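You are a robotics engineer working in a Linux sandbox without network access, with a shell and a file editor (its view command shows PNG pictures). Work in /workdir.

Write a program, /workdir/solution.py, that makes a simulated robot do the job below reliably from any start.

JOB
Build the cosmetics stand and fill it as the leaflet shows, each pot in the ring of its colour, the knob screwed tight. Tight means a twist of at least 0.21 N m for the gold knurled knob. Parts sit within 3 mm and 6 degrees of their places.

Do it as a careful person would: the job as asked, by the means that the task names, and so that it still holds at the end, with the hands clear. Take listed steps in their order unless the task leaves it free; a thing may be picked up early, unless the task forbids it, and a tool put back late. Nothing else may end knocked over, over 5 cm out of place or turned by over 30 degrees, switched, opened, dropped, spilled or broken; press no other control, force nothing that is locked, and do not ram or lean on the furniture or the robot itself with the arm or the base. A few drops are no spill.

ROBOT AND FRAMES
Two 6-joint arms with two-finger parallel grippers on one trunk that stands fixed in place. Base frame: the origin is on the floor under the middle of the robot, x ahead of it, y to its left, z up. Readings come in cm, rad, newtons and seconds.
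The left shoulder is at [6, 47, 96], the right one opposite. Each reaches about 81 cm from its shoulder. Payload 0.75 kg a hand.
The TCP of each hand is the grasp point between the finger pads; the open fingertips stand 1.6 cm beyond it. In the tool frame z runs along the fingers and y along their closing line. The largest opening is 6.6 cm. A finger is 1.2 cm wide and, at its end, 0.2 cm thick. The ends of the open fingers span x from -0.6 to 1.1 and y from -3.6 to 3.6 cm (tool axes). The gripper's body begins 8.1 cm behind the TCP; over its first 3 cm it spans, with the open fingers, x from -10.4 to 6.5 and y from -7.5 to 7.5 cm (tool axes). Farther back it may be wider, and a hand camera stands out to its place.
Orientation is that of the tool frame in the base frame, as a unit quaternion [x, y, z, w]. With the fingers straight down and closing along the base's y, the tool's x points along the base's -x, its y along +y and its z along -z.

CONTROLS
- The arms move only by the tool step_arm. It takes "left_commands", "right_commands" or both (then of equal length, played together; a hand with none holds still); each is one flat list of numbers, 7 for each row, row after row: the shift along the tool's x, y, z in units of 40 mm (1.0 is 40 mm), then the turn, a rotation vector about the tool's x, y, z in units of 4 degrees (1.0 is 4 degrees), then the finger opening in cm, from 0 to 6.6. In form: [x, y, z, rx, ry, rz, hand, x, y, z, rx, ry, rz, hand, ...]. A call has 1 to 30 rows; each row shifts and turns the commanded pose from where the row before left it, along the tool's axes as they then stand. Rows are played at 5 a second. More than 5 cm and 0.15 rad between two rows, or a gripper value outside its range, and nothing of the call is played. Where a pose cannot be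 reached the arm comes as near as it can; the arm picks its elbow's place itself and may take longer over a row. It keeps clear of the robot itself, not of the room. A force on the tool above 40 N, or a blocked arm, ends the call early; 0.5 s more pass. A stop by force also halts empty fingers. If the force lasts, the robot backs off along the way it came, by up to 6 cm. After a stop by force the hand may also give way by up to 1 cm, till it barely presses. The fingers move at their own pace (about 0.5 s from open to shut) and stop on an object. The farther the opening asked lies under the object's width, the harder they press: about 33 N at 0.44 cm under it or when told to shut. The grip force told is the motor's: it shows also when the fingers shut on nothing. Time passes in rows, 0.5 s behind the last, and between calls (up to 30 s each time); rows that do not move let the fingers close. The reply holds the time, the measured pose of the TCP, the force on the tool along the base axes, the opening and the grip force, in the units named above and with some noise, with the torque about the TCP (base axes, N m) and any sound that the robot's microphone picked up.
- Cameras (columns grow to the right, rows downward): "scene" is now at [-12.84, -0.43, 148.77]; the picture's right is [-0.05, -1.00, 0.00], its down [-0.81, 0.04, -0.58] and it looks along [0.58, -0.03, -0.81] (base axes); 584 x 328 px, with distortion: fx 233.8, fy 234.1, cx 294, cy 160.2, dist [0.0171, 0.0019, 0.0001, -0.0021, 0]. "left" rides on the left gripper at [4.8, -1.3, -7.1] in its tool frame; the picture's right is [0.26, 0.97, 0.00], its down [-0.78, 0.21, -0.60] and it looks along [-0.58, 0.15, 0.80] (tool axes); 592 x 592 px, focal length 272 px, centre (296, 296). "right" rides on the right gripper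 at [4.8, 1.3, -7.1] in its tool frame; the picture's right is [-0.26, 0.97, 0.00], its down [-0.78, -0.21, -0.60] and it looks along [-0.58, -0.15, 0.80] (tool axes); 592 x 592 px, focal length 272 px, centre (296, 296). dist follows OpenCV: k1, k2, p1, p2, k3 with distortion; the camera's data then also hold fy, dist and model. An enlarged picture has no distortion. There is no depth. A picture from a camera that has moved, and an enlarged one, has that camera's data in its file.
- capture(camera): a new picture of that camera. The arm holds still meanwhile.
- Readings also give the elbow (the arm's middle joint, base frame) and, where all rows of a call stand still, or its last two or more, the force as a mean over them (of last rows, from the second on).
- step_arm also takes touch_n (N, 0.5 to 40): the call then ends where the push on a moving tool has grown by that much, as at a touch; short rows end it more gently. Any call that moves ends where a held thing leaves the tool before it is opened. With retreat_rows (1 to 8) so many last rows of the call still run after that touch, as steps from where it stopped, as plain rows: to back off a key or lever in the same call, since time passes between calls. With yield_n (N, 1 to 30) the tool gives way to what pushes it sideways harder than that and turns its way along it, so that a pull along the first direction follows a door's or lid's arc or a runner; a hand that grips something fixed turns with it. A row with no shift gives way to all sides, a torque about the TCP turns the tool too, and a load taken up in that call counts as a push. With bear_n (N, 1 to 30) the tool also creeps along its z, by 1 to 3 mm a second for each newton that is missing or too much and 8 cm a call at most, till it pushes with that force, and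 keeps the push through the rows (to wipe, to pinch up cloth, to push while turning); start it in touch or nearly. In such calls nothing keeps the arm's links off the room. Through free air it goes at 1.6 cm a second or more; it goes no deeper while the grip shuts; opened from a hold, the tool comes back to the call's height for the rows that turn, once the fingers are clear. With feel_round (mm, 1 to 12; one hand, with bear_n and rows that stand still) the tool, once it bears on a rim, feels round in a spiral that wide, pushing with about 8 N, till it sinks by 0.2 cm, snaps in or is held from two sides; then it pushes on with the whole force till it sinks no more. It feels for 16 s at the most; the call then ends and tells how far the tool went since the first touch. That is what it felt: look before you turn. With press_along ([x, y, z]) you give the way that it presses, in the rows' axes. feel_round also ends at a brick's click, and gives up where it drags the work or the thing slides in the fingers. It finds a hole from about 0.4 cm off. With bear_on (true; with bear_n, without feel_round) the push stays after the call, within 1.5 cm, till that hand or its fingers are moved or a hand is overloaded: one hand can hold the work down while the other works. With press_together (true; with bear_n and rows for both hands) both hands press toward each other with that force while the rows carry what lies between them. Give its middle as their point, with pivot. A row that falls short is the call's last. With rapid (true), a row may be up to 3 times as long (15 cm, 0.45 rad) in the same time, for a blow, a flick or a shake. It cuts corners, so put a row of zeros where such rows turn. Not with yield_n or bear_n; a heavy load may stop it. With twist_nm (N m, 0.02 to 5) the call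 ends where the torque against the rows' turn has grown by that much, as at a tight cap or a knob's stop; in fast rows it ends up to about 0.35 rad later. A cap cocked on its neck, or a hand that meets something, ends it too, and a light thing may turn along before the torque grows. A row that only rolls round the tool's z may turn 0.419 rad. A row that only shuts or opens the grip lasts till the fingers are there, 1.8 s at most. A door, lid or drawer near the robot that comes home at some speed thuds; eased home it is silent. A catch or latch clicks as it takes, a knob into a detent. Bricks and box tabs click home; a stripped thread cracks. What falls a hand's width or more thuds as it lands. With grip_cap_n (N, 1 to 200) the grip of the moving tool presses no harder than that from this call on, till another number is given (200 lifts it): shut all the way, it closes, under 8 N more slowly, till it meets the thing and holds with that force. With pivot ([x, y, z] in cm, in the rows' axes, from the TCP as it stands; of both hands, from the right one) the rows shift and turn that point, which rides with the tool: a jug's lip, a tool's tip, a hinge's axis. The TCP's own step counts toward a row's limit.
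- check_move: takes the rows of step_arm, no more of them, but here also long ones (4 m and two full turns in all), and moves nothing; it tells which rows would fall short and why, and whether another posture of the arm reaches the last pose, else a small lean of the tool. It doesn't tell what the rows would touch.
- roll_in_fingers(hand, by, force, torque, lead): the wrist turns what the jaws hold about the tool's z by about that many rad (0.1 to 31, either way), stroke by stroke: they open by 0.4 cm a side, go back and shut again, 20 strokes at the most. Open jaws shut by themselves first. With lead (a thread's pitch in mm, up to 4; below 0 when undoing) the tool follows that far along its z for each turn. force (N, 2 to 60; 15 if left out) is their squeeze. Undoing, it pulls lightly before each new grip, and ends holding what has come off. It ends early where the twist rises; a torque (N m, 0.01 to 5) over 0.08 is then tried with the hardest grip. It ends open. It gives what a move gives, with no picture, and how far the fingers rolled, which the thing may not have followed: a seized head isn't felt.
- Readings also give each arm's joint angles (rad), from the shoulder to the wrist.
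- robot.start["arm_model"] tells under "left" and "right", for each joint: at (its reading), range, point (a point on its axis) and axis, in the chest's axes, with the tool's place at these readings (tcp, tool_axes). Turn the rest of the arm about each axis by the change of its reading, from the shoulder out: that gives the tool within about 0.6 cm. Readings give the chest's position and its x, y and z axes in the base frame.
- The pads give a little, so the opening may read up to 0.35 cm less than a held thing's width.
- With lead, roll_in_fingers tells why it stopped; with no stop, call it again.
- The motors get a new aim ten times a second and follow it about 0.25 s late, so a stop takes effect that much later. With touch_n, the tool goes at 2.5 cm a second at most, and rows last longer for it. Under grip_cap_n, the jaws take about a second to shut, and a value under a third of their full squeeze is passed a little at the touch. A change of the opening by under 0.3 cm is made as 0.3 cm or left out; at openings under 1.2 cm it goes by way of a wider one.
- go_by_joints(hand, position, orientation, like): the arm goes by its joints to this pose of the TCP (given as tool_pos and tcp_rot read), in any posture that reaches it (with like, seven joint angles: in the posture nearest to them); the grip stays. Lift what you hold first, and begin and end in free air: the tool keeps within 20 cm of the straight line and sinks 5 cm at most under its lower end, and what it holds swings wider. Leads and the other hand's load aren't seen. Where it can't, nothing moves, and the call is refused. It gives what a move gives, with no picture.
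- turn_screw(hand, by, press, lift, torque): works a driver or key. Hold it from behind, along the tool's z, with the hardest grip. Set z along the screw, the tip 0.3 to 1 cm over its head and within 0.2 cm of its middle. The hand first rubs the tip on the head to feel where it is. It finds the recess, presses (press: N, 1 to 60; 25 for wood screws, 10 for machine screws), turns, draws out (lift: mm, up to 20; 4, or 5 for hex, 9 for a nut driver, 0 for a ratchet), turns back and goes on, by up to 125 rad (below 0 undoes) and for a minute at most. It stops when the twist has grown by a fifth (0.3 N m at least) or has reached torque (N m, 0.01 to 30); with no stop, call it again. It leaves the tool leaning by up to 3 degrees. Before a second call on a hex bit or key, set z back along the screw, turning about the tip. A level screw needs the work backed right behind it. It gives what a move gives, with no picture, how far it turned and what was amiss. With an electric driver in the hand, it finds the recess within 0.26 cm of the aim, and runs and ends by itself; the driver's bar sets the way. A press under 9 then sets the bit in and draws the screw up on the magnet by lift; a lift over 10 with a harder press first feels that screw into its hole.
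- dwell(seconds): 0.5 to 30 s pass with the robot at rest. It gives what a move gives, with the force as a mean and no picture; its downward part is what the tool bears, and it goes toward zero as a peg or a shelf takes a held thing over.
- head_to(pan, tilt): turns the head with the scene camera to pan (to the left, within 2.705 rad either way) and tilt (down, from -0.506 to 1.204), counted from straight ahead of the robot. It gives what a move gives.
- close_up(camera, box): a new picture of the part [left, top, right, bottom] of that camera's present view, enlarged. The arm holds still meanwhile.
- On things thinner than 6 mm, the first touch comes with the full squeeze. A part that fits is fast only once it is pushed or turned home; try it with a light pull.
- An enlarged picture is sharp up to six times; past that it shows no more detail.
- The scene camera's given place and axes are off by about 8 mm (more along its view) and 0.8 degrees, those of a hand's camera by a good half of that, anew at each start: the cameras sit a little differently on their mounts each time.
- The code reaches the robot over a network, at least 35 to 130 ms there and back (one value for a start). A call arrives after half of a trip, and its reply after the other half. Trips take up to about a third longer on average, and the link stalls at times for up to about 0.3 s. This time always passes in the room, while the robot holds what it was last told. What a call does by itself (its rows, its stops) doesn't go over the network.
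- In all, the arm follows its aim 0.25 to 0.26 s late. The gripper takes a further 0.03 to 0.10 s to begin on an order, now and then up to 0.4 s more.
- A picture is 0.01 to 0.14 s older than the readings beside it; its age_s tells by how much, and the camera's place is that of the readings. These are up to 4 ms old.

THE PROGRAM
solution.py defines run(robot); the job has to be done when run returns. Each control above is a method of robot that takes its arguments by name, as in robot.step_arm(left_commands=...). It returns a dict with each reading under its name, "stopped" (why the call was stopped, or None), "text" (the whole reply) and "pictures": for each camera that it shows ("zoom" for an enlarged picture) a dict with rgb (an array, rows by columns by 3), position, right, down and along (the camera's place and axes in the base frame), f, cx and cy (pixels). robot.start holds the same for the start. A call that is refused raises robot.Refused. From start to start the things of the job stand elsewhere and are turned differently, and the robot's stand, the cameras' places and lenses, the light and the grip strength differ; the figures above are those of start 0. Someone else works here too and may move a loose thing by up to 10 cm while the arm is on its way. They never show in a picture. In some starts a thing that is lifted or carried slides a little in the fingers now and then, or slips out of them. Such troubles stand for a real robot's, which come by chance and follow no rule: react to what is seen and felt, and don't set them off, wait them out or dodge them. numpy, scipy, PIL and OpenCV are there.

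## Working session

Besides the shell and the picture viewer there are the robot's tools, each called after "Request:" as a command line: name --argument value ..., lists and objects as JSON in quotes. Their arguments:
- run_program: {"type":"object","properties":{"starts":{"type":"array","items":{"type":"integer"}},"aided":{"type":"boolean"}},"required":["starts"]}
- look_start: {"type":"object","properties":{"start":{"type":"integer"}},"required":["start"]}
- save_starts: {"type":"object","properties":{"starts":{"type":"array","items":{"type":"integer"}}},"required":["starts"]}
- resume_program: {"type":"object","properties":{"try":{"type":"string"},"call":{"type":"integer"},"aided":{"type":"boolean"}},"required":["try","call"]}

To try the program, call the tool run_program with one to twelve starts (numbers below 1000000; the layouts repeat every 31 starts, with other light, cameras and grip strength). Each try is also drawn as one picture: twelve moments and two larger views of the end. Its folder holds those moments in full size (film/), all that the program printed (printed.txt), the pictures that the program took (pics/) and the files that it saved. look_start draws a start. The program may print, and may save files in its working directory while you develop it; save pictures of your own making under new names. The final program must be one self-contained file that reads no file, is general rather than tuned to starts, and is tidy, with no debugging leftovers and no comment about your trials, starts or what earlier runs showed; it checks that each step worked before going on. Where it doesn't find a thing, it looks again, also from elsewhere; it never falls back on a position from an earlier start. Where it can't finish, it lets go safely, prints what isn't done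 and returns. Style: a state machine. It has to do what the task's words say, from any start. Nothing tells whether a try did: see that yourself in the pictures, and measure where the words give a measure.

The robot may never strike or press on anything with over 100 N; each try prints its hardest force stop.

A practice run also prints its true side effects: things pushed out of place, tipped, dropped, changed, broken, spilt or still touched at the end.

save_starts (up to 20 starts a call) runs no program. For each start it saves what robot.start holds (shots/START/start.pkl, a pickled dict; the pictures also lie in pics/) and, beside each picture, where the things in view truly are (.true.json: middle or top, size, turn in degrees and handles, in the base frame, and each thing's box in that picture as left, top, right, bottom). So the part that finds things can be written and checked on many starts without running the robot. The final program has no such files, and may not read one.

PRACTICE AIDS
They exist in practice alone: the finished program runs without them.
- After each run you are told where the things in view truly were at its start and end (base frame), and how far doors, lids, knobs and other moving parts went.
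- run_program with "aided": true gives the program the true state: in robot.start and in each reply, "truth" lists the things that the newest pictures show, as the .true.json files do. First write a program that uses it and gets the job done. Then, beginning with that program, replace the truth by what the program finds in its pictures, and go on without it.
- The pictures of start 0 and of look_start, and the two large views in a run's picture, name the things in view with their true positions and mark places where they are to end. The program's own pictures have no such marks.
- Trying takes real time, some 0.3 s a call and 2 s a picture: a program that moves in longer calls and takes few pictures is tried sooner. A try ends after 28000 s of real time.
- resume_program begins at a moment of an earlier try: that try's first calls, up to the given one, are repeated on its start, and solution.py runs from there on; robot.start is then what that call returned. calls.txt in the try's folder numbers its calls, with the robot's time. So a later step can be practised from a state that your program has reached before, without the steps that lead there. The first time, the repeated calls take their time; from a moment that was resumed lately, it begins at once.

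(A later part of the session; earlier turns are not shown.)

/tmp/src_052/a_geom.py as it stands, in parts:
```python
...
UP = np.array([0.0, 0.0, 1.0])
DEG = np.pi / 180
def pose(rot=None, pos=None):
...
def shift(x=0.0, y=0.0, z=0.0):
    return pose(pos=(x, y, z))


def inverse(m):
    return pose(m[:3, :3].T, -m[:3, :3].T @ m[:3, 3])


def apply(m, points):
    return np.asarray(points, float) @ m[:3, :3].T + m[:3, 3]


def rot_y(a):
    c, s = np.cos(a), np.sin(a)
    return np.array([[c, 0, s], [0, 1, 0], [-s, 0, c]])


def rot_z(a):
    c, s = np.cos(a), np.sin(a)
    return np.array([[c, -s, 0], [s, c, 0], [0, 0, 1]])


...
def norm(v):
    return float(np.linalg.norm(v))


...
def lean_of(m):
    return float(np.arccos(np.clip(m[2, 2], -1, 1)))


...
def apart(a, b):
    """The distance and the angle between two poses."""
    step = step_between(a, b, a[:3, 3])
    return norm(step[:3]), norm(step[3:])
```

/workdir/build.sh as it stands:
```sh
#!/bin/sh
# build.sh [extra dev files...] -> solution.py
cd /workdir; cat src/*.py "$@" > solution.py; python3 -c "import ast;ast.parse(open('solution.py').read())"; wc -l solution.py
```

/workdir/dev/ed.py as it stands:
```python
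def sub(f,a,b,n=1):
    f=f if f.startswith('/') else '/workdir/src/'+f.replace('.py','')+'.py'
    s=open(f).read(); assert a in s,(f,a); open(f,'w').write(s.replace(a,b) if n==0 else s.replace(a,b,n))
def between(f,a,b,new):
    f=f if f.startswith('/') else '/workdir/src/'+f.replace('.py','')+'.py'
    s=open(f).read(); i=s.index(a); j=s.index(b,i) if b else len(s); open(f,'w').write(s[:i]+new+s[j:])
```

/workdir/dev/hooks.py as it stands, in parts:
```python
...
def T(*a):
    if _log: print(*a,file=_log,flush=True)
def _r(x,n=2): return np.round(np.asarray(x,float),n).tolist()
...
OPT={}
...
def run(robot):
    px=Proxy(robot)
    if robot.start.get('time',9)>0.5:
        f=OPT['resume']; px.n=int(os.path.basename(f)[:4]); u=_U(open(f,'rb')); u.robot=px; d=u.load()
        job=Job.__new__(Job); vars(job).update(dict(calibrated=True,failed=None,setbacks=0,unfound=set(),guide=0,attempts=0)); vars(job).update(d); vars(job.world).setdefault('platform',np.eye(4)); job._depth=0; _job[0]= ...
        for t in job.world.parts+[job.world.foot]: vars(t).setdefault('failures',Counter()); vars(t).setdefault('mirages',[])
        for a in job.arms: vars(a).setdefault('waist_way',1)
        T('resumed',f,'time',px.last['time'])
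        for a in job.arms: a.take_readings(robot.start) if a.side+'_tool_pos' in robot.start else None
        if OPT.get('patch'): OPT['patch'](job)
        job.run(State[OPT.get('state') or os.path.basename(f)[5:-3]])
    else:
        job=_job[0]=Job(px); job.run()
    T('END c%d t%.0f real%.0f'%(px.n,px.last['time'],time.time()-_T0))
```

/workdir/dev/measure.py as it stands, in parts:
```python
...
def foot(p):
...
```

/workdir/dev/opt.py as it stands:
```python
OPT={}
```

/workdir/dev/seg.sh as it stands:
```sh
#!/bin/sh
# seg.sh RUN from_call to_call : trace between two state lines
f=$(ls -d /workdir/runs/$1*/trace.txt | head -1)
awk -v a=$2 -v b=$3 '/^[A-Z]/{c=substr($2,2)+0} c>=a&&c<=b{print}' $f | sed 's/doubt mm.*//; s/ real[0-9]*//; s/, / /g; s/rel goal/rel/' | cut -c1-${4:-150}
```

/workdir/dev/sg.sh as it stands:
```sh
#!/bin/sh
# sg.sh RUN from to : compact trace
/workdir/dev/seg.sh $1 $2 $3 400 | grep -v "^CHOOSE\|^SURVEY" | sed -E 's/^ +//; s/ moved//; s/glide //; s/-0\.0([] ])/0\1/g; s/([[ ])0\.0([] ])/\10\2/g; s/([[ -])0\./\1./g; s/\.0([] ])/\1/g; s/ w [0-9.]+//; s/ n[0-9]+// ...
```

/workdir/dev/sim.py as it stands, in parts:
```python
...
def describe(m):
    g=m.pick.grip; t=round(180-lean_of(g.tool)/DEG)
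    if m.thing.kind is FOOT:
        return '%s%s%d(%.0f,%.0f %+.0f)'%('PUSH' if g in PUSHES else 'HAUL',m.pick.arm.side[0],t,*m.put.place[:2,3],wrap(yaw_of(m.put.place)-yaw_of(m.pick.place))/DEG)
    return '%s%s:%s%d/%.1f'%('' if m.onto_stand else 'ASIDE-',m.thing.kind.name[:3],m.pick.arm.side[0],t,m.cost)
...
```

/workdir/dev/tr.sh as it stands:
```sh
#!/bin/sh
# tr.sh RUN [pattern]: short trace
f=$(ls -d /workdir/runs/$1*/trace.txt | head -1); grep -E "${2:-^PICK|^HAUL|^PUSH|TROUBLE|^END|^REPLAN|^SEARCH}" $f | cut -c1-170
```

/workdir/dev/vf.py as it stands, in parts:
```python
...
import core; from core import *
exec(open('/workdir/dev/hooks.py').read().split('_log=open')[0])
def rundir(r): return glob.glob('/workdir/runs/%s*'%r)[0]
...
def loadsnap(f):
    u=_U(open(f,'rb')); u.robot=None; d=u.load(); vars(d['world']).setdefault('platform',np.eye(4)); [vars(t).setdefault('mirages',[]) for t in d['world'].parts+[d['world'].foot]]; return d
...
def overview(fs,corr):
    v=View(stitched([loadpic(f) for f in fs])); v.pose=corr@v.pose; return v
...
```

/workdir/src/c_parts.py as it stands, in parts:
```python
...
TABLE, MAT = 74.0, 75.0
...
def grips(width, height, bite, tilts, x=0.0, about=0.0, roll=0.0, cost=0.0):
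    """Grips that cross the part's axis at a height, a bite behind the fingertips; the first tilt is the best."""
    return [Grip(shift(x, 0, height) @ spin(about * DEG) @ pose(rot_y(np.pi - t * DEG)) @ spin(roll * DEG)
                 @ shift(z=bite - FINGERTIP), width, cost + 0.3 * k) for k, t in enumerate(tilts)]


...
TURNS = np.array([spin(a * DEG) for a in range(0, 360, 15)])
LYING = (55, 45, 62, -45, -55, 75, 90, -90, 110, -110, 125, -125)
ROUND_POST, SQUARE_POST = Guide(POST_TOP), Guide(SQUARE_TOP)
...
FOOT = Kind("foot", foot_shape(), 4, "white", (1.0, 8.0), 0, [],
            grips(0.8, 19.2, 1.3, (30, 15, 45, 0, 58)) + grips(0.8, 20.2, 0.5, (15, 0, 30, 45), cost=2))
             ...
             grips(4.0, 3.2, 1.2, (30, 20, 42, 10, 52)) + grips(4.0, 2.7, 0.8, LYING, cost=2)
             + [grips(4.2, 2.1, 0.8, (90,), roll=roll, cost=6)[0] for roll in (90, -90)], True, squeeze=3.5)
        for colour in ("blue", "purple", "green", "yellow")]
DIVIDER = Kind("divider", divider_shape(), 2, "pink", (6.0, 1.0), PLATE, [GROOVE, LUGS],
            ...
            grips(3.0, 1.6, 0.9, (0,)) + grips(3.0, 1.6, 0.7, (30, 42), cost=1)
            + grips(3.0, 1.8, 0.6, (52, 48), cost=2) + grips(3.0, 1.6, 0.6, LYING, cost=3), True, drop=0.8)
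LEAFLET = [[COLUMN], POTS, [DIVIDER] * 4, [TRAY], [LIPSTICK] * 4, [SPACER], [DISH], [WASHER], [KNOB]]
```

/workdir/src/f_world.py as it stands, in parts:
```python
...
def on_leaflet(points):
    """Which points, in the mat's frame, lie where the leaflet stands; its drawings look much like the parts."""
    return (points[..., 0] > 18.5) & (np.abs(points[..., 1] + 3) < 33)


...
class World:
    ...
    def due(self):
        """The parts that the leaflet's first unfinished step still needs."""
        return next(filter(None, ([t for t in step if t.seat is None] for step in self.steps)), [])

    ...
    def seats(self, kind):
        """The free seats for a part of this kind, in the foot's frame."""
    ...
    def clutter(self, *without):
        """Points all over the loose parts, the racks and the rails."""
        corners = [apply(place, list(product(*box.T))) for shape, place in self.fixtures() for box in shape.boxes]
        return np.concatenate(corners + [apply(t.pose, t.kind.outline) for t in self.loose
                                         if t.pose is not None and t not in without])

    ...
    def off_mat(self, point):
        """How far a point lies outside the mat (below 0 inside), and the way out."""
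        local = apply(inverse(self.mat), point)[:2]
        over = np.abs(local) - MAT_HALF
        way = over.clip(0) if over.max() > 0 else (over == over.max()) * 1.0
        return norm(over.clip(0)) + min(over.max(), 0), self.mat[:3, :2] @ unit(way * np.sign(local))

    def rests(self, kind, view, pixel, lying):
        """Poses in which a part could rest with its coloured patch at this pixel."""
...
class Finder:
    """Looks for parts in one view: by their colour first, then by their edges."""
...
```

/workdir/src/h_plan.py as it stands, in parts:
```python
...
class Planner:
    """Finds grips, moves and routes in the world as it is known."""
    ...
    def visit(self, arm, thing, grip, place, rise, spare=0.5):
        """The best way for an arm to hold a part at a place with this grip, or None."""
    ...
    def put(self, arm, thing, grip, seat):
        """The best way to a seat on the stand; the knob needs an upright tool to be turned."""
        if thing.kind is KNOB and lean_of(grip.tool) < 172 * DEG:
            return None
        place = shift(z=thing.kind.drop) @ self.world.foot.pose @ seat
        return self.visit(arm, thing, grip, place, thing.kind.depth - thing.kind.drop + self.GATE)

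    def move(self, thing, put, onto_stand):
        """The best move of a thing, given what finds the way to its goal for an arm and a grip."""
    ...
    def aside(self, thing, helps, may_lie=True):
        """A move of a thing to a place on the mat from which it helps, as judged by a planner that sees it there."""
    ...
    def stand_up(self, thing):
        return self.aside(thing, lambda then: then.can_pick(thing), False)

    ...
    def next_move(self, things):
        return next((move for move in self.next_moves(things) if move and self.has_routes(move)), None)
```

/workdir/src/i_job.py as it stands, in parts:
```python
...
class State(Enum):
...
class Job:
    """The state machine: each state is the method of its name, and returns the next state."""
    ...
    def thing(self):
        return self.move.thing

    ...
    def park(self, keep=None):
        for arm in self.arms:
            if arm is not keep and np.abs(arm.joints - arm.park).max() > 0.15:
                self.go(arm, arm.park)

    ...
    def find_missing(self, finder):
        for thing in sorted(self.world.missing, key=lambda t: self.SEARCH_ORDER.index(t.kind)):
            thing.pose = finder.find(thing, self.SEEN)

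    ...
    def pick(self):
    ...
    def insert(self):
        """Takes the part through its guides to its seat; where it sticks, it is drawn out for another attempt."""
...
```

View /workdir/v/a.png

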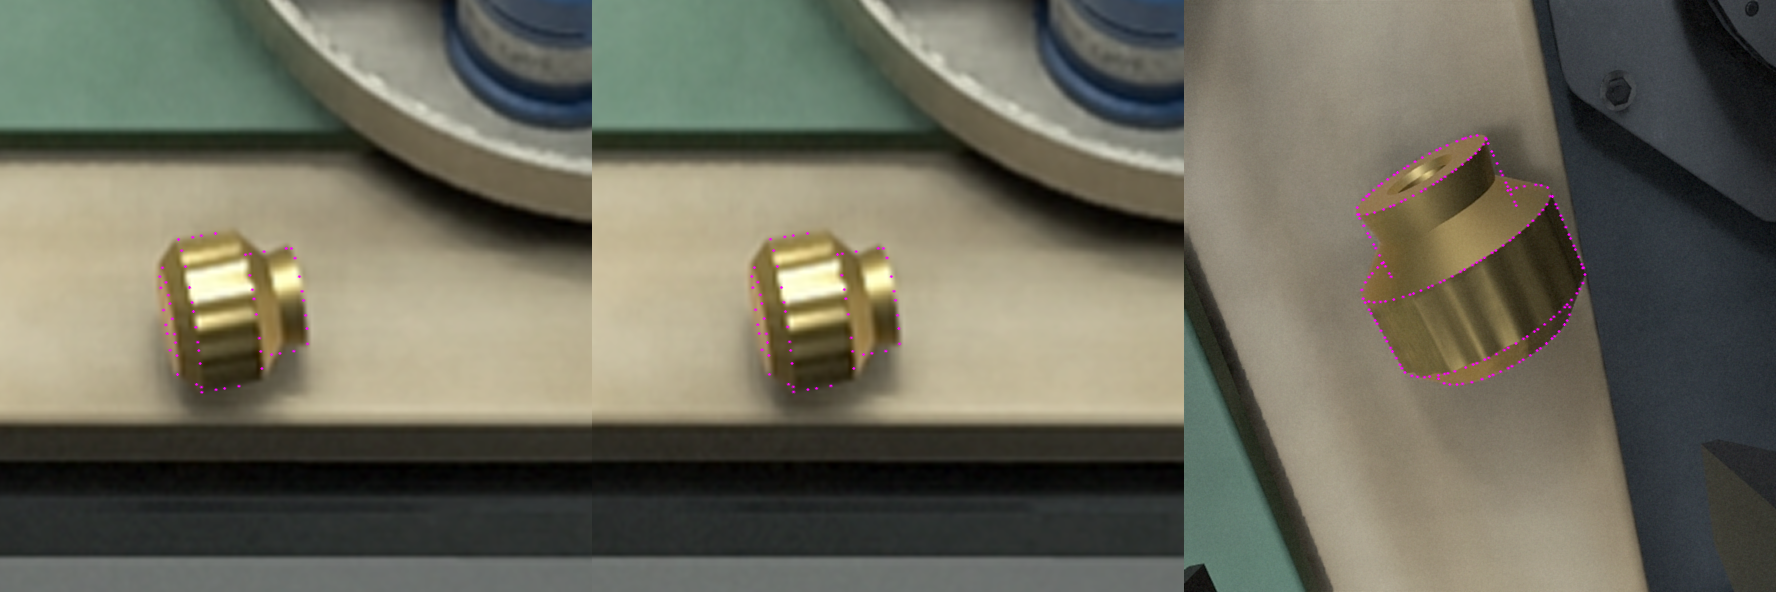

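```bash
cd /workdir/dev; cat > q53.py <<'E'
"""tumble test: q53.py kindname mode(l|u) runs..."""
import vf,sim as S,sys,glob,os
from core import *
name,mode=sys.argv[1:3]
for r in sys.argv[3:]:
    rng=np.random.default_rng(abs(hash(r))%1000 if 0 else sum(map(ord,r+name+mode)))
    fs=[f for f in sorted(glob.glob(vf.rundir(r)+'/snap/*_PICK.pk'))]
    js=[(f,vf.loadsnap(f)) for f in (fs[-3:] if name=='knob' else fs[:12])]
    js=[j for f,j in js if name in j['move'].thing.kind.name and j['move'].onto_stand]
    j=js[rng.integers(len(js))]; W=j['world']; th=j['move'].thing; old=th.pose; k=th.kind; th.pose=None
    for _ in range(300):
        c=old[:3,3]+np.r_[rot_z(rng.uniform(0,7))[:2,0]*rng.uniform(0,8),0]; off=W.off_mat(c)[0]
        z=MAT if off<-1.5 else TABLE if k.radius+.3<off<5 else None
        if z is None or norm((c-W.foot.pose[:3,3])[:2])<FOOT.radius+k.radius+.5 or np.linalg.norm((W.clutter()-c)[:,:2],axis=1).min()<k.radius+.8 or on_leaflet(apply(inverse(W.mat),c)): continue
        rot=rot_z(rng.uniform(0,7))@rot_y(np.pi/2 if mode=='l' else np.pi); c[2]=z+(k.radius if mode=='l' else k.height/2)
        th.pose=pose(rot,c-rot[:,2]*k.height/2); break
    A=j['arms']; out=[]
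    for a in A: a.__class__=S.FakeArm; a.joints=a.park
    t0=time.time() if 0 else 0
    import time; t0=time.time(); start=th.pose[:3,3].round(0).tolist()
    while th.seat is None and len(out)<12:
        m=Planner(W,A).next_move(W.due())
        if not m: out.append('STUCK'); break
        out.append(S.describe(m)); t=m.thing
        if t is W.foot: W.foot.pose=m.put.place@inverse(m.pick.place)@W.foot.pose
        else:
            t.pose=shift(z=-t.kind.drop*m.onto_stand)@m.put.place
            if m.onto_stand: t.seat=min(W.seats(t.kind),key=lambda x:apart(W.foot.pose@x,m.put.place)[0])
    print(r,k.name,mode,start,'%.0fs'%(time.time()-t0),' '.join(out),flush=True)
E
R="052_start74 052_start75 052_start80 052_start103 052_start66 052_start52 052_start53 052_start55 052_start56 052_start58"
(timeout 500 python3 q53.py knob l $R > /tmp/a1 2>&1 &  timeout 500 python3 q53.py knob u $R > /tmp/a2 2>&1; wait); cat /tmp/a1 /tmp/a2
```

```text
052_start74 knob l [29.0, 3.0, 76.0] 6s ASIDE-kno:l90/5.1 ASIDE-kno:l62/7.9 ASIDE-kno:l30/3.1 kno:r0/19.3
052_start75 knob l [34.0, 32.0, 76.0] 1s ASIDE-kno:l42/3.4 kno:l0/0.4
052_start80 knob l [47.0, 37.0, 76.0] 1s ASIDE-kno:l62/7.9 kno:l0/0.7
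052_start103 knob l [37.0, 2.0, 76.0] 3s ASIDE-kno:l52/4.6 ASIDE-kno:l0/0.7 kno:r0/7.8
052_start66 knob l [33.0, 7.0, 76.0] 1s ASIDE-kno:l42/3.8 PUSHr40(39,9 +0) kno:l0/0.5
052_start52 knob l [45.0, 16.0, 76.0] 3s ASIDE-kno:l75/5.7 ASIDE-kno:l42/3.7 kno:l0/0.4
052_start53 knob l [48.0, 19.0, 76.0] 3s ASIDE-kno:l75/4.7 ASIDE-kno:l62/7.9 kno:l0/0.3
052_start55 knob l [32.0, 20.0, 76.0] 3s ASIDE-kno:l90/6.4 ASIDE-kno:l42/3.7 kno:l0/2.0
052_start56 knob l [54.0, 37.0, 76.0] 1s ASIDE-kno:l48/4.8 kno:l0/1.9
052_start58 knob l [28.0, 6.0, 76.0] 5s ASIDE-kno:l90/6.2 ASIDE-kno:l62/7.8 ASIDE-kno:l0/0.5 kno:r0/1.2
052_start74 knob u [27.0, 0.0, 77.0] 4s STUCK
052_start75 knob u [29.0, 36.0, 77.0] 3s STUCK
052_start80 knob u [52.0, 34.0, 78.0] 1s STUCK
052_start103 knob u [38.0, 2.0, 77.0] 3s STUCK
052_start66 knob u [29.0, 10.0, 77.0] 4s STUCK
052_start52 knob u [44.0, 21.0, 78.0] 3s STUCK
052_start53 knob u [53.0, 15.0, 78.0] 3s STUCK
052_start55 knob u [35.0, 12.0, 78.0] 5s STUCK
052_start56 knob u [53.0, 43.0, 77.0] 4s STUCK
052_start58 knob u [28.0, 10.0, 77.0] 5s STUCK
```

```bash
cd /workdir/dev; python3 - <<'E'
from ed import *
sub('c_parts','''            + grips(3.0, 1.8, 0.6, (52, 48), cost=2) + grips(3.0, 1.6, 0.6, LYING, cost=3), True, drop=0.8)''','''            + grips(3.0, 1.8, 0.6, (52, 48), cost=2) + grips(3.0, 1.6, 0.6, LYING, cost=3)
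            + grips(3.0, 1.3, 0.5, UPSET, cost=6), True, drop=0.8)''')
sub('c_parts','''             + [grips(4.2, 2.1, 0.8, (90,), roll=roll, cost=6)[0] for roll in (90, -90)], True, squeeze=3.5)''','''             + [grips(4.2, 2.1, 0.8, (90,), roll=roll, cost=6)[0] for roll in (90, -90)]
             + grips(4.0, 1.7, 0.8, UPSET, cost=6), True, squeeze=3.5)''')
sub('c_parts','''LYING = (55, 45, 62, -45, -55, 75, 90, -90, 110, -110, 125, -125)''','''LYING, UPSET = (55, 45, 62, -45, -55, 75, 90, -90, 110, -110, 125, -125), (135, 128, -135)''')
E
R="052_start74 052_start75 052_start80 052_start103 052_start66 052_start52 052_start53 052_start55 052_start56 052_start58"
(timeout 500 python3 q53.py pot u $R > /tmp/a1 2>&1 &  timeout 500 python3 q53.py knob u $R > /tmp/a2 2>&1; wait); cat /tmp/a1 /tmp/a2
```

```text
052_start74 purple pot u [44.0, -22.0, 79.0] 2s ASIDE-pur:r135/12.8 pur:l52/3.2
052_start75 purple pot u [50.0, -8.0, 79.0] 9s blu:r30/2.3 ASIDE-div:r50/4.5 ASIDE-pur:r135/13.9 pur:r55/5.1
052_start80 yellow pot u [39.0, 12.0, 79.0] 9s HAULr30(39,-1 +0) pur:r30/1.3 gre:r30/1.8 HAULl30(39,-3 -60) blu:r30/2.6 ASIDE-yel:l135/12.7 yel:l62/4.5
052_start103 yellow pot u [43.0, 1.0, 79.0] 5s ASIDE-yel:l110/7.1 ASIDE-kno:l30/2.3 HAULl45(51,-4 +0) HAULr30(47,-1 +0) yel:l52/3.2
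052_start66 green pot u [46.0, -31.0, 79.0] 13s HAULr30(40,0 -60) blu:r30/2.4 ASIDE-gre:r135/12.4 gre:r62/5.5
052_start52 blue pot u [39.0, -14.0, 79.0] 4s ASIDE-blu:l135/9.3 blu:l55/16.2
052_start53 yellow pot u [33.0, -12.0, 79.0] 30s ASIDE-yel:l135/8.4 HAULr30(36,-0 +0) gre:r30/1.8 HAULr30(36,-0 -60) blu:r30/1.9 ASIDE-pur:r90/8.4 ASIDE-pur:r62/7.0 pur:l30/1.1 ASIDE-yel:l90/4.8 yel:l55/4.7
052_start55 yellow pot u [28.0, 6.0, 78.0] 5s HAULl30(39,-2 +0) pur:r30/1.6 gre:r30/1.7 ASIDE-yel:l135/13.9 yel:l62/4.8
052_start56 purple pot u [28.0, -37.0, 78.0] 6s ASIDE-pur:r128/9.3 pur:l45/8.8
052_start58 blue pot u [30.0, -44.0, 78.0] 13s ASIDE-blu:r135/7.6 ASIDE-blu:l42/2.1 HAULl30(39,-3 +30) blu:l30/2.5
052_start74 knob u [27.0, 0.0, 77.0] 5s ASIDE-kno:l135/14.6 ASIDE-kno:l62/7.9 ASIDE-kno:l30/3.1 kno:r0/21.3
052_start75 knob u [29.0, 36.0, 77.0] 3s ASIDE-kno:l135/13.9 ASIDE-kno:l62/7.7 kno:l0/0.3
052_start80 knob u [52.0, 34.0, 78.0] 2s ASIDE-kno:l135/14.1 ASIDE-kno:l62/7.8 kno:l0/0.7
052_start103 knob u [38.0, 2.0, 77.0] 5s ASIDE-kno:l135/14.2 ASIDE-kno:l62/7.9 ASIDE-kno:l0/0.7 kno:r0/7.8
052_start66 knob u [29.0, 10.0, 77.0] 3s ASIDE-kno:l135/14.2 ASIDE-kno:l62/12.7 PUSHr40(39,9 +0) kno:l0/0.5
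052_start52 knob u [44.0, 21.0, 78.0] 3s ASIDE-kno:l135/8.5 ASIDE-kno:l42/3.7 kno:l0/0.4
052_start53 knob u [53.0, 15.0, 78.0] 2s ASIDE-kno:l135/14.2 ASIDE-kno:l62/7.9 kno:l0/0.3
052_start55 knob u [35.0, 12.0, 78.0] 4s ASIDE-kno:l135/8.5 ASIDE-kno:l42/3.7 kno:l0/2.0
052_start56 knob u [53.0, 43.0, 77.0] 3s ASIDE-kno:l135/14.0 ASIDE-kno:l62/7.9 kno:l0/1.9
052_start58 knob u [28.0, 10.0, 77.0] 4s ASIDE-kno:l135/14.1 ASIDE-kno:l62/7.8 ASIDE-kno:l0/0.5 kno:r0/1.2
```

```bash
cd /workdir; ls runs/052_start75/snap | head -8; grep -E "^(CHOOSE|HAUL) c" runs/052_start75/trace.txt | head -3; grep -E "^HAUL c173" runs/052_start51/trace.txt; python3 - <<'E'
import sys; sys.path.insert(0,'dev')
from ed import *
sub('/workdir/dev/hooks.py',"        f=OPT['resume'];","        if 'by_time' in OPT: OPT.update(OPT['by_time'][min(OPT['by_time'],key=lambda t:abs(t-robot.start['time']))])\n        f=OPT['resume'];")
E
grep -n "^ *\(7[0-9]\|17[2-4]\)\b" runs/052_start75/calls.txt | cut -c1-100 | head -12
```

```text
0000_STOW.pk
0011_LOCATE.pk
0019_CALIBRATE.pk
0067_SURVEY.pk
0073_SEARCH.pk
0075_CHOOSE.pk
0075_HAUL.pk
0092_SURVEY.pk
CHOOSE c75 t106 real138 
HAUL c75 t106 real139 HAUL l30 to (43,2) +0
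CHOOSE c100 t141 real172 
HAUL c173 t244 real277 HAUL l30 to (40,-0) +0
70:70 96.9 s close_up
71:71 97.0 s close_up
72:72 97.0 s close_up
73:73 97.1 s close_up
74:74 105.5 s step_arm
75:75 105.5 s capture
76:76 112.3 s step_arm
77:77 112.3 s capture
78:78 114.1 s step_arm
79:79 115.7 s step_arm
172:172 228.2 s capture
173:173 228.3 s close_up
```

```bash
cd /workdir; cat > dev/opt.py <<'E'
def _tumble(job):
    W=job.world; todo=[(k,s) for k in (W.parts[-1],W.parts[1]) for s in ('lie','flip','forget','up')]
    def nm(self,things):
        while todo:
            th,what=todo[0]
            if th.pose is None: T('  SCRIPT lost'); return None
            ups=[r for r in self.rests(th,True) if lean_of(r)<1]; lies=[r for r in self.rests(th,True) if lean_of(r)>1]
            flips=[r@pose(rot_y(np.pi),UP*th.kind.height) for r in ups]
            def to(rs,ok=lambda r:True):
                for r in rs:
                    m=self.move(th,lambda arm,grip:self.visit(arm,th,grip,r,self.LIFT),False)
                    if m and ok(r): return m
            def canflip(r):
                old=th.pose; th.pose=r; p=Planner(W,self.arms)
                ok=any(p.move(th,lambda arm,grip:p.visit(arm,th,grip,f,p.LIFT),False) for f in flips[:6]); th.pose=old; return ok
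            T('  SCRIPT',th.kind.name,what,'lean',round(lean_of(th.pose)/DEG))
            if what=='lie': todo.pop(0); return to(lies,canflip) or to(lies)
            if what=='flip':
                m=to(flips)
                if m: todo.pop(0); return m
                return to(lies,canflip)
            if what=='forget':
                todo.pop(0); th.pose=None; job.park(); job.find_missing(Finder(W,job.overview())); T('  found',th.pose is not None and (_r(th.pose[:3,3]),round(lean_of(th.pose)/DEG)))
                if th.pose is not None and lean_of(th.pose)<1: return self.aside(th,lambda then:True)
                continue
            if lean_of(th.pose)<1: todo.pop(0); continue
            return self.stand_up(th) or self.aside(th,lambda then:then.stand_up(th)) or self.aside(th,lambda then:then.aside(th,lambda t2:t2.stand_up(th)))
        OPT['stop']=lambda j,st:True
        return None
    Planner.next_move=nm; Job.PATIENCE=40
OPT=dict(by_time={141:dict(resume='/workdir/runs/052_start75/snap/0100_CHOOSE.pk',patch=_tumble),
  244:dict(resume='/workdir/runs/052_start51/snap/0173_HAUL.pk',stop=lambda j,st:j.world.load>=3)})
E
./build.sh dev/hooks.py
```

```text
2828 solution.py
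```

Request:
resume_program --try "052_start75" --call 100

```text
start 75: the program ran to its end; ended at 458 s after 243 calls; force stops 0; side effects: none; picture: runs/053_start75/film.png
truly, at the start (base frame, cm): cream stand foot middle [51.8, 13.8, 85.3], turned -2.0 degrees; grooved cream column middle [66.1, 14.4, 78.5], turned -4.0 degrees; small green pot middle [43.4, -11.0, 77.1], turned -146.0 degrees; pink divider middle [60.5, -3.3, 78.0], turned 0.0 degrees; red lipstick middle [39.2, -21.0, 78.6], turned -55.0 degrees; small blue pot middle [41.3, -27.0, 77.1], turned 89.0 degrees; pink divider middle [60.5, -7.3, 78.0], turned 0.0 degrees; red lipstick middle [57.4, -30.1, 77.6], turned 155.0 degrees; small yellow pot middle [32.8, 6.8, 76.1], turned 56.0 degrees; pink divider middle [60.5, -11.3, 78.0], turned 0.0 degrees; red lipstick middle [53.3, -23.5, 78.6], turned -134.0 degrees; small purple pot middle [51.8, -10.4, 77.1], turned -49.0 degrees; pink divider middle [60.5, -15.3, 78.0], turned 0.0 degrees; red lipstick middle [65.1, -33.1, 77.6], turned -41.0 degrees; cream lipstick tray middle [68.0, 43.5, 76.3], turned 73.0 degrees; gold spacer middle [62.7, -0.4, 78.3], turned 76.0 degrees
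truly, at the end (base frame, cm): cream stand foot middle [46.9, 2.2, 85.3], turned -1.0 degrees; grooved cream column middle [66.1, 14.4, 78.5], turned -4.0 degrees; small green pot middle [43.4, -11.0, 77.1], turned -146.0 degrees; red lipstick middle [39.2, -21.0, 78.6], turned -55.0 degrees; small blue pot middle [43.0, 20.7, 77.1], turned -167.0 degrees; pink divider middle [60.5, -7.3, 78.0], turned 0.0 degrees; red lipstick middle [57.4, -30.1, 77.6], turned 155.0 degrees; small yellow pot middle [32.8, 6.8, 76.1], turned 56.0 degrees; pink divider middle [60.5, -11.3, 78.0], turned 0.0 degrees; red lipstick middle [53.3, -23.5, 78.6], turned -134.0 degrees; small purple pot middle [51.8, -10.4, 77.1], turned -49.0 degrees; pink divider middle [60.5, -15.3, 78.0], turned 0.0 degrees; red lipstick middle [65.1, -33.1, 77.6], turned -41.0 degrees; cream lipstick tray middle [68.0, 43.5, 76.3], turned 73.0 degrees; gold spacer middle [62.7, -0.4, 78.3], turned 76.0 degrees; pink top dish middle [39.6, 45.5, 75.8], turned 167.0 degrees
choose: there is no way to move the column
not done: 1 x column, 1 x blue pot, 1 x purple pot, 1 x green pot, 1 x yellow pot, 4 x divider, 1 x tray, 4 x lipstick, 1 x spacer, 1 x dish, 1 x washer, 1 x knob
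```

Request:
resume_program --try "052_start51" --call 173

```text
start 51: the program ran to its end; ended at 355 s after 84 calls; force stops 0; side effects: none; picture: runs/054_start51/film.png
truly, at the start (base frame, cm): cream stand foot middle [55.5, 11.1, 85.3], turned -173.0 degrees; grooved cream column middle [38.9, 27.8, 78.5], turned -160.0 degrees; small green pot middle [34.0, -25.3, 76.6], turned -116.0 degrees; pink divider middle [60.0, -4.2, 78.0], turned 0.0 degrees; red lipstick middle [42.8, -30.5, 77.6], turned -111.0 degrees; small blue pot middle [46.8, -24.7, 77.1], turned 109.0 degrees; pink divider middle [60.0, -8.2, 78.0], turned 0.0 degrees; red lipstick middle [64.4, -34.1, 77.6], turned 167.0 degrees; small yellow pot middle [33.8, 5.9, 76.1], turned -133.0 degrees; pink divider middle [60.0, -12.2, 78.0], turned 0.0 degrees; red lipstick middle [52.1, -31.5, 77.6], turned -25.0 degrees; small purple pot middle [50.2, -15.9, 77.1], turned 55.0 degrees; pink divider middle [60.0, -16.2, 78.0], turned 0.0 degrees; red lipstick middle [39.2, -32.0, 77.6], turned 92.0 degrees; cream lipstick tray middle [58.3, 40.8, 76.3], turned -90.0 degrees; gold spacer middle [39.1, 17.9, 78.3], turned 134.0 degrees
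truly, at the end (base frame, cm): cream stand foot middle [42.8, -0.4, 85.3], turned -173.0 degrees; grooved cream column middle [42.8, -0.4, 79.5], turned 97.0 degrees; small green pot middle [39.2, -5.0, 78.1], turned 99.0 degrees; pink divider middle [60.0, -4.2, 78.0], turned 0.0 degrees; red lipstick middle [42.8, -30.5, 77.6], turned -111.0 degrees; small blue pot middle [46.8, -24.7, 77.1], turned 108.0 degrees; pink divider middle [60.0, -8.2, 78.0], turned 0.0 degrees; red lipstick middle [64.4, -34.1, 77.6], turned 167.0 degrees; small yellow pot middle [33.6, 6.9, 76.1], turned -130.0 degrees; pink divider middle [60.0, -12.2, 78.0], turned 0.0 degrees; red lipstick middle [52.1, -31.5, 77.6], turned -25.0 degrees; small purple pot middle [38.3, 3.1, 78.1], turned 16.0 degrees; pink divider middle [60.0, -16.2, 78.0], turned 0.0 degrees; red lipstick middle [39.2, -32.0, 77.6], turned 92.0 degrees; cream lipstick tray middle [58.3, 40.8, 76.3], turned -90.0 degrees; gold spacer middle [39.1, 17.9, 78.3], turned 134.0 degrees
not done: 1 x blue pot, 1 x yellow pot, 4 x divider, 1 x tray, 4 x lipstick, 1 x spacer, 1 x dish, 1 x washer, 1 x knob
```

```bash
cd /workdir; sh dev/tr.sh 053_start75 "^PICK|^HAUL|TROUBLE|SCRIPT|found|fit.*(knob|pot)|^REPLAN|^SEARCH" | cut -c1-110; sh dev/sg.sh 054_start51 173 200 120
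```

```text
  SCRIPT knob lie lean 0
PICK c100 t141 real117 ASIDE knob l42 cost 3.6 from [28.9, 32.0, 74.0] lean 0
   fit001 knob m0.82 n292 moved [0.09, -0.04, 0.0] [-0.0, -0.0, -0.0] doubt mm [0.23, 0.09, 0.17]
   fit002 knob m0.76 n414 moved [0.0, 0.02, -0.04] [-0.2, 0.1, 0.0] doubt mm [0.04, 0.03, 0.1]
   fit003 knob m0.84 n354 moved [-0.07, 0.04, 0.02] [-0.0, 0.0, 0.0] doubt mm [0.08, 0.15, 0.27]
  SCRIPT knob flip lean 90
PICK c129 t182 real169 ASIDE knob l135 cost 8.9 from [47.1, 37.3, 76.5] lean 90
   fit004 knob m0.75 n314 moved [0.01, -0.06, -0.02] [-0.1, 0.1, -0.0] doubt mm [0.09, 0.22, 0.14]
   fit005 knob m0.47 n326 moved [0.25, 0.52, -0.04] [-0.4, 0.2, 0.1] doubt mm [0.12, 0.3, 0.2]
   fit006 knob m0.85 n452 moved [0.0, -0.0, 0.01] [-0.3, -0.1, -0.0] doubt mm [0.02, 0.03, 0.08]
   fit007 knob m0.84 n393 moved [0.1, 0.08, 0.15] [0.2, 0.0, 0.0] doubt mm [0.04, 0.12, 0.23]
  SCRIPT knob forget lean 180
  found ([47.34, 38.29, 75.0], 0)
PICK c167 t222 real228 ASIDE knob l0 cost 0.5 from [47.3, 38.3, 75.0] lean 0
   fit008 knob m0.56 n314 moved [0.41, 0.26, -0.47] [0.1, -0.3, 0.0] doubt mm [0.13, 0.07, 0.31]
   fit009 knob m0.80 n319 moved [0.4, 0.26, 0.14] [0.1, -0.0, -0.0] doubt mm [0.09, 0.04, 0.25]
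  SCRIPT knob up lean 180
PICK c169 t227 real233 ASIDE knob l135 cost 13.4 from [47.7, 38.5, 77.7] lean 179
   fit010 knob m0.84 n301 moved [0.02, 0.04, 0.01] [-0.3, 0.2, 0.0] doubt mm [0.08, 0.11, 0.25]
   fit011 knob m0.80 n454 moved [0.09, -0.01, 0.01] [-0.0, -0.1, -0.4] doubt mm [0.11, 0.03, 0.04]
   fit012 knob m0.79 n394 moved [-0.13, -0.26, -0.04] [-1.6, -4.8, -0.0] doubt mm [0.22, 0.06, 0.14]
  SCRIPT knob up lean 85
PICK c197 t263 real277 ASIDE knob l55 cost 6.1 from [46.2, 38.4, 76.3] lean 85
   fit013 knob m0.80 n241 moved [0.01, -0.01, -0.01] [0.1, 0.5, 0.2] doubt mm [0.05, 0.07, 0.42]
   fit014 knob m0.68 n347 moved [-0.01, -0.03, 0.09] [-0.5, 0.2, -0.0] doubt mm [0.06, 0.17, 0.07]
   fit015 knob m0.80 n360 moved [-0.31, -0.05, 0.04] [-0.1, 0.0, 0.0] doubt mm [0.08, 0.27, 0.1]
  SCRIPT knob up lean 0
  SCRIPT blue pot lie lean 0
PICK c224 t297 real321 ASIDE blue pot r52 cost 3.9 from [39.9, -28.1, 75.0] lean 0
   fit016 blue pot m0.82 n407 moved [-0.04, 0.06, 0.12] [-0.1, 0.1, -0.0] doubt mm [0.16, 0.17, 0.11]
   fit017 blue pot m0.82 n645 moved [0.03, 0.05, -0.05] [0.5, -0.3, 0.5] doubt mm [0.04, 0.07, 0.1]
   fit018 blue pot m0.86 n651 moved [0.05, -0.04, -0.08] [0.0, -0.0, 0.0] doubt mm [0.04, 0.07, 0.14]
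  SCRIPT blue pot flip lean 90
PICK c252 t342 real371 ASIDE blue pot l125 cost 8.2 from [30.8, 18.2, 75.9] lean 90
   fit019 blue pot m0.78 n311 moved [-0.04, -0.09, 0.04] [-0.1, 0.1, 0.1] doubt mm [0.16, 0.27, 0.27]
   fit020 blue pot m0.78 n612 moved [-0.03, -0.0, 0.0] [-0.8, -0.0, -0.0] doubt mm [0.04, 0.04, 0.08]
   fit021 blue pot m0.58 n550 moved [0.29, 0.1, -0.66] [-0.3, 3.1, 0.0] doubt mm [0.06, 0.07, 0.22]
  SCRIPT blue pot forget lean 177
  found ([39.42, 19.87, 75.0], 0)
PICK c284 t381 real416 ASIDE blue pot l20 cost 0.4 from [39.4, 19.9, 75.0] lean 0
   fit022 blue pot m0.54 n457 moved [-0.11, -0.12, 0.07] [-0.2, -0.4, 0.0] doubt mm [0.13, 0.07, 0.25]
   fit023 blue pot m0.81 n363 moved [-0.14, -0.11, -0.05] [0.1, 0.2, 0.0] doubt mm [0.14, 0.08, 0.3]
  SCRIPT blue pot up lean 180
PICK c286 t386 real421 ASIDE blue pot l135 cost 12.5 from [39.3, 19.8, 79.2] lean 179
   fit024 blue pot m0.88 n372 moved [0.09, 0.05, 0.04] [0.1, -0.5, -0.0] doubt mm [0.1, 0.07, 0.19]
   fit025 blue pot m0.83 n504 moved [0.08, -0.03, 0.01] [-0.0, -0.0, 0.2] doubt mm [0.08, 0.09, 0.05]
   fit026 blue pot m0.81 n583 moved [0.17, 0.09, 0.02] [-0.1, -0.5, -0.0] doubt mm [0.14, 0.1, 0.09]
  SCRIPT blue pot up lean 90
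PICK c313 t422 real466 ASIDE blue pot l55 cost 3.9 from [37.6, 21.0, 77.0] lean 89
   fit027 blue pot m0.81 n352 moved [-0.06, 0.02, -0.18] [0.4, 0.6, -0.3] doubt mm [0.1, 0.09, 0.25]
   fit028 blue pot m0.84 n581 moved [-0.05, -0.09, 0.01] [-0.4, 0.2, -0.0] doubt mm [0.06, 0.1, 0.08]
   fit029 blue pot m0.86 n661 moved [0.28, 0.02, 0.06] [0.1, 0.1, 0.0] doubt mm [0.07, 0.12, 0.05]
  SCRIPT blue pot up lean 0
  TROUBLE there is no way to move the column
HAUL c173 t244 HAUL l30 to (40,-0) +0
fit001 foot m0.83 [0 0 -.01] [0 .1 -.1] 
settle True 2 [-.03 -.01 -.02] [.3 .1 .4]
c178 [.89 -.92 -2.28] got [.97 -.82 -2.28] F [-10 11 -1] 
c179 [.12 -.32 -.52] got [.25 -.23 -.53] F [-11 11 -1] 
c180 [-.03 -.19 -.25] got [-.11 -.28 -.09] F [-10 9 0] 
grip 0 -> .81 30.6 tool [.09 .02 -.07]
c182 [0  4] got [-.06 0 2.38] F [-8 9 -9] 
c183 [0  1.62] got [-.02 .01 1.15] F [-5 4 -10] 
steer c184 [.36 -.1 -.3] [-.1 .1 -.1] dq [-.143 -.065 .132 .093 -.105 -.182] F [14 -18 -4]
c185 [0  -3.24] got [-.15 -.05 -2.02] F [6 -6 -2] 
c186 [0  -.4] got [-.06 .05 -.36] F [7 -8 -1] 
c187 [0  -.4] got [.01 -.04 -.1] F [4 -5 -1] 
c188 [0  -.4] got [-.01 -.01 -.17] F [3 -3 -1] 
c189 [0  -.4] got [-.01 -.01 -.23] F [3 -3 2] 
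c190 [0  -.4] got [.05 -.09 -.06] F [5 -4 2] 
grip 2.4000000000000004 -> 2.4 0 tool [.02 0 0]
c192 [-2.55 2.76 6.61] got [-2.4 2.7 5.72] F [9 -13 0] 
fit002 foot m0.81 [-.13 .09 -.01] [.1 .1 -.6] 
PICK c200 t277 purple pot r30 cost 1.2 from [48.4 -16.3 75] lean 0
fit003 purple pot m0.78 [.01 .03 .05] [-.1 -.2 0] 
settle True 2 [.14 .03 .1] [-.2 .1 0]
c205 [.96 .98 -2.1] got [.94 .93 -2.01] F [-7 -4 5] 
c206 [.23 .27 -.61] got [.17 .26 -.6] F [-8 -4 4] 
c207 [.16 .13 -.27] got [.16 .12 -.35] F [-8 -6 4] 
grip 0 -> 3.87 5.3 tool [.12 .24 .12]
c209 [0  4.6] got [-.3 -.25 2.81] F [0 1 -10] rel [-5.56 -21.64 1.91] [-.1 1.9 0]
c210 [0  1.79] got [.11 .07 1.78] F [0  -9] rel [-5.43 -21.68 3.69] [-.1 1.8 0]
```

```bash
cd /workdir; cat > dev/opt.py <<'E'
def _p(job):
    o=Job.bring_down; n=[0]
    def f(self,h):
        n[0]+=1
        if n[0]==1: o(self,h+1.7); return False
        return o(self,h)
    Job.bring_down=f
OPT=dict(resume='/workdir/runs/052_start51/snap/0173_HAUL.pk',patch=_p,stop=lambda j,st:st is State.CHOOSE)
E
./build.sh dev/hooks.py
```

```text
2828 solution.py
```

Request:
resume_program --try "052_start51" --call 173

```text
start 51: the program ran to its end; ended at 288 s after 33 calls; force stops 0; side effects: none; picture: runs/055_start51/film.png
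truly, at the start (base frame, cm): cream stand foot middle [55.5, 11.1, 85.3], turned -173.0 degrees; grooved cream column middle [38.9, 27.8, 78.5], turned -160.0 degrees; small green pot middle [34.0, -25.3, 76.6], turned -116.0 degrees; pink divider middle [60.0, -4.2, 78.0], turned 0.0 degrees; red lipstick middle [42.8, -30.5, 77.6], turned -111.0 degrees; small blue pot middle [46.8, -24.7, 77.1], turned 109.0 degrees; pink divider middle [60.0, -8.2, 78.0], turned 0.0 degrees; red lipstick middle [64.4, -34.1, 77.6], turned 167.0 degrees; small yellow pot middle [33.8, 5.9, 76.1], turned -133.0 degrees; pink divider middle [60.0, -12.2, 78.0], turned 0.0 degrees; red lipstick middle [52.1, -31.5, 77.6], turned -25.0 degrees; small purple pot middle [50.2, -15.9, 77.1], turned 55.0 degrees; pink divider middle [60.0, -16.2, 78.0], turned 0.0 degrees; red lipstick middle [39.2, -32.0, 77.6], turned 92.0 degrees; cream lipstick tray middle [58.3, 40.8, 76.3], turned -90.0 degrees; gold spacer middle [39.1, 17.9, 78.3], turned 134.0 degrees
truly, at the end (base frame, cm): cream stand foot middle [48.9, 3.8, 85.3], turned -178.0 degrees; grooved cream column middle [48.9, 3.8, 79.5], turned 92.0 degrees; small green pot middle [34.0, -25.3, 76.6], turned -116.0 degrees; pink divider middle [60.0, -4.2, 78.0], turned 0.0 degrees; red lipstick middle [42.8, -30.5, 77.6], turned -111.0 degrees; small blue pot middle [46.8, -24.7, 77.1], turned 109.0 degrees; pink divider middle [60.0, -8.2, 78.0], turned 0.0 degrees; red lipstick middle [64.4, -34.1, 77.6], turned 167.0 degrees; small yellow pot middle [32.8, 8.0, 76.1], turned -127.0 degrees; pink divider middle [60.0, -12.2, 78.0], turned 0.0 degrees; red lipstick middle [52.1, -31.5, 77.6], turned -25.0 degrees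; small purple pot middle [50.2, -15.9, 77.1], turned 55.0 degrees; pink divider middle [60.0, -16.2, 78.0], turned 0.0 degrees; red lipstick middle [39.2, -32.0, 77.6], turned 92.0 degrees; cream lipstick tray middle [58.3, 40.8, 76.3], turned -90.0 degrees; gold spacer middle [39.1, 17.9, 78.3], turned 134.0 degrees
haul: the stand does not come down in its new place
not done: 1 x blue pot, 1 x purple pot, 1 x green pot, 1 x yellow pot, 4 x divider, 1 x tray, 4 x lipstick, 1 x spacer, 1 x dish, 1 x washer, 1 x knob
```

```bash
cd /workdir; cut -c1-150 runs/055_start51/trace.txt | tail -32
```

```text
resumed /workdir/runs/052_start51/snap/0173_HAUL.pk time 244.1
HAUL c173 t244 real0 HAUL l30 to (40,-0) +0
   fit001 foot m0.84 n830 moved [0.02, -0.02, -0.0] [0.0, 0.1, -0.1] doubt mm [0.26, 0.2, 0.45]
   settle True rounds 2 miss [-0.04, -0.04, -0.01] [0.2, 0.0, 0.0]
   glide c178 [0.9, -0.89, -2.28] got [0.99, -0.85, -2.33] F [-11.0, 11.0, -1.0] w 2.46 
   glide c179 [0.11, -0.26, -0.47] got [0.23, -0.21, -0.43] F [-10.0, 11.0, -0.0] w 2.46 
   glide c180 [-0.01, -0.15, -0.3] got [0.02, -0.11, -0.21] F [-10.0, 10.0, 0.0] w 2.46 
   grip 0.0 -> 0.81 30.0 tool moved [0.0, -0.02, -0.02]
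   glide c182 [0.0, 0.0, 4.0] got [-0.1, 0.05, 2.21] F [-6.0, 8.0, -10.0] w 0.81 
   glide c183 [0.0, 0.0, 1.79] got [0.01, -0.05, 1.47] F [-4.0, 4.0, -11.0] w 0.81 
   steer c184 miss [0.26, -0.27, -0.31] [-0.2, 0.1, -0.1] dq [-0.149, -0.063, 0.129, 0.099, -0.102, -0.191] F [15.0, -19.0, -4.0]
   glide c185 [0.0, 0.0, -1.67] got [0.02, 0.02, -0.51] F [11.0, -12.0, 0.0] w 0.81 
   glide c186 [0.0, 0.0, -0.4] got [0.03, -0.02, -0.2] F [11.0, -14.0, 1.0] w 0.81 
   glide c187 [0.0, 0.0, -0.4] got [-0.04, 0.01, -0.32] F [8.0, -11.0, 0.0] w 0.81 
   glide c188 [0.0, 0.0, -0.4] got [0.05, -0.06, -0.05] F [8.0, -11.0, 1.0] w 0.81 
   glide c189 [0.0, 0.0, 2.0] got [-0.26, 0.34, 0.53] F [-2.0, 4.0, -10.0] w 0.78 
   glide c190 [0.0, 0.0, 1.46] got [-0.0, -0.03, 1.09] F [-0.0, 0.0, -11.0] w 0.78 
   steer c191 miss [-0.1, -0.03, 1.71] [0.2, -1.9, 0.2] dq [0.15, 0.046, -0.126, -0.105, 0.079, 0.194] F [-12.0, 12.0, -9.0]
  TROUBLE the stand does not come down in its new place
RECOVER c191 t273 real43 
   glide c194 [0.0, 0.0, -5.47] got [0.22, -0.09, -4.85] F [-2.0, 3.0, -1.0] w 0.78 
   glide c195 [0.0, 0.0, -0.4] got [0.06, -0.06, -0.18] F [1.0, -0.0, 3.0] w 0.78 
   glide c196 [0.0, 0.0, -0.4] got [0.05, -0.05, -0.24] F [1.0, -0.0, 3.0] w 0.78 
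   glide c197 [0.0, 0.0, -0.4] got [0.04, -0.07, -0.12] F [3.0, -2.0, 9.0] w 0.78 
   grip 2.4000000000000004 -> 2.4 0.1 tool moved [-0.03, 0.02, 0.0]
   glide c199 [-2.44, 2.62, 6.71] got [-2.5, 2.41, 5.09] F [12.0, -13.0, 0.0] w 2.4 
SURVEY c199 t285 real69 
CHOOSE c206 t288 real76 
END c206 t288 real76
```

```bash
cd /workdir; echo "OPT={}" > dev/opt.py; ./build.sh dev/hooks.py; rm -rf /tmp/src_056; cp -r src /tmp/src_056; df -h /workdir | tail -1
```

```text
2828 solution.py
/dev/vda        252G   50G   32G  61% /
```

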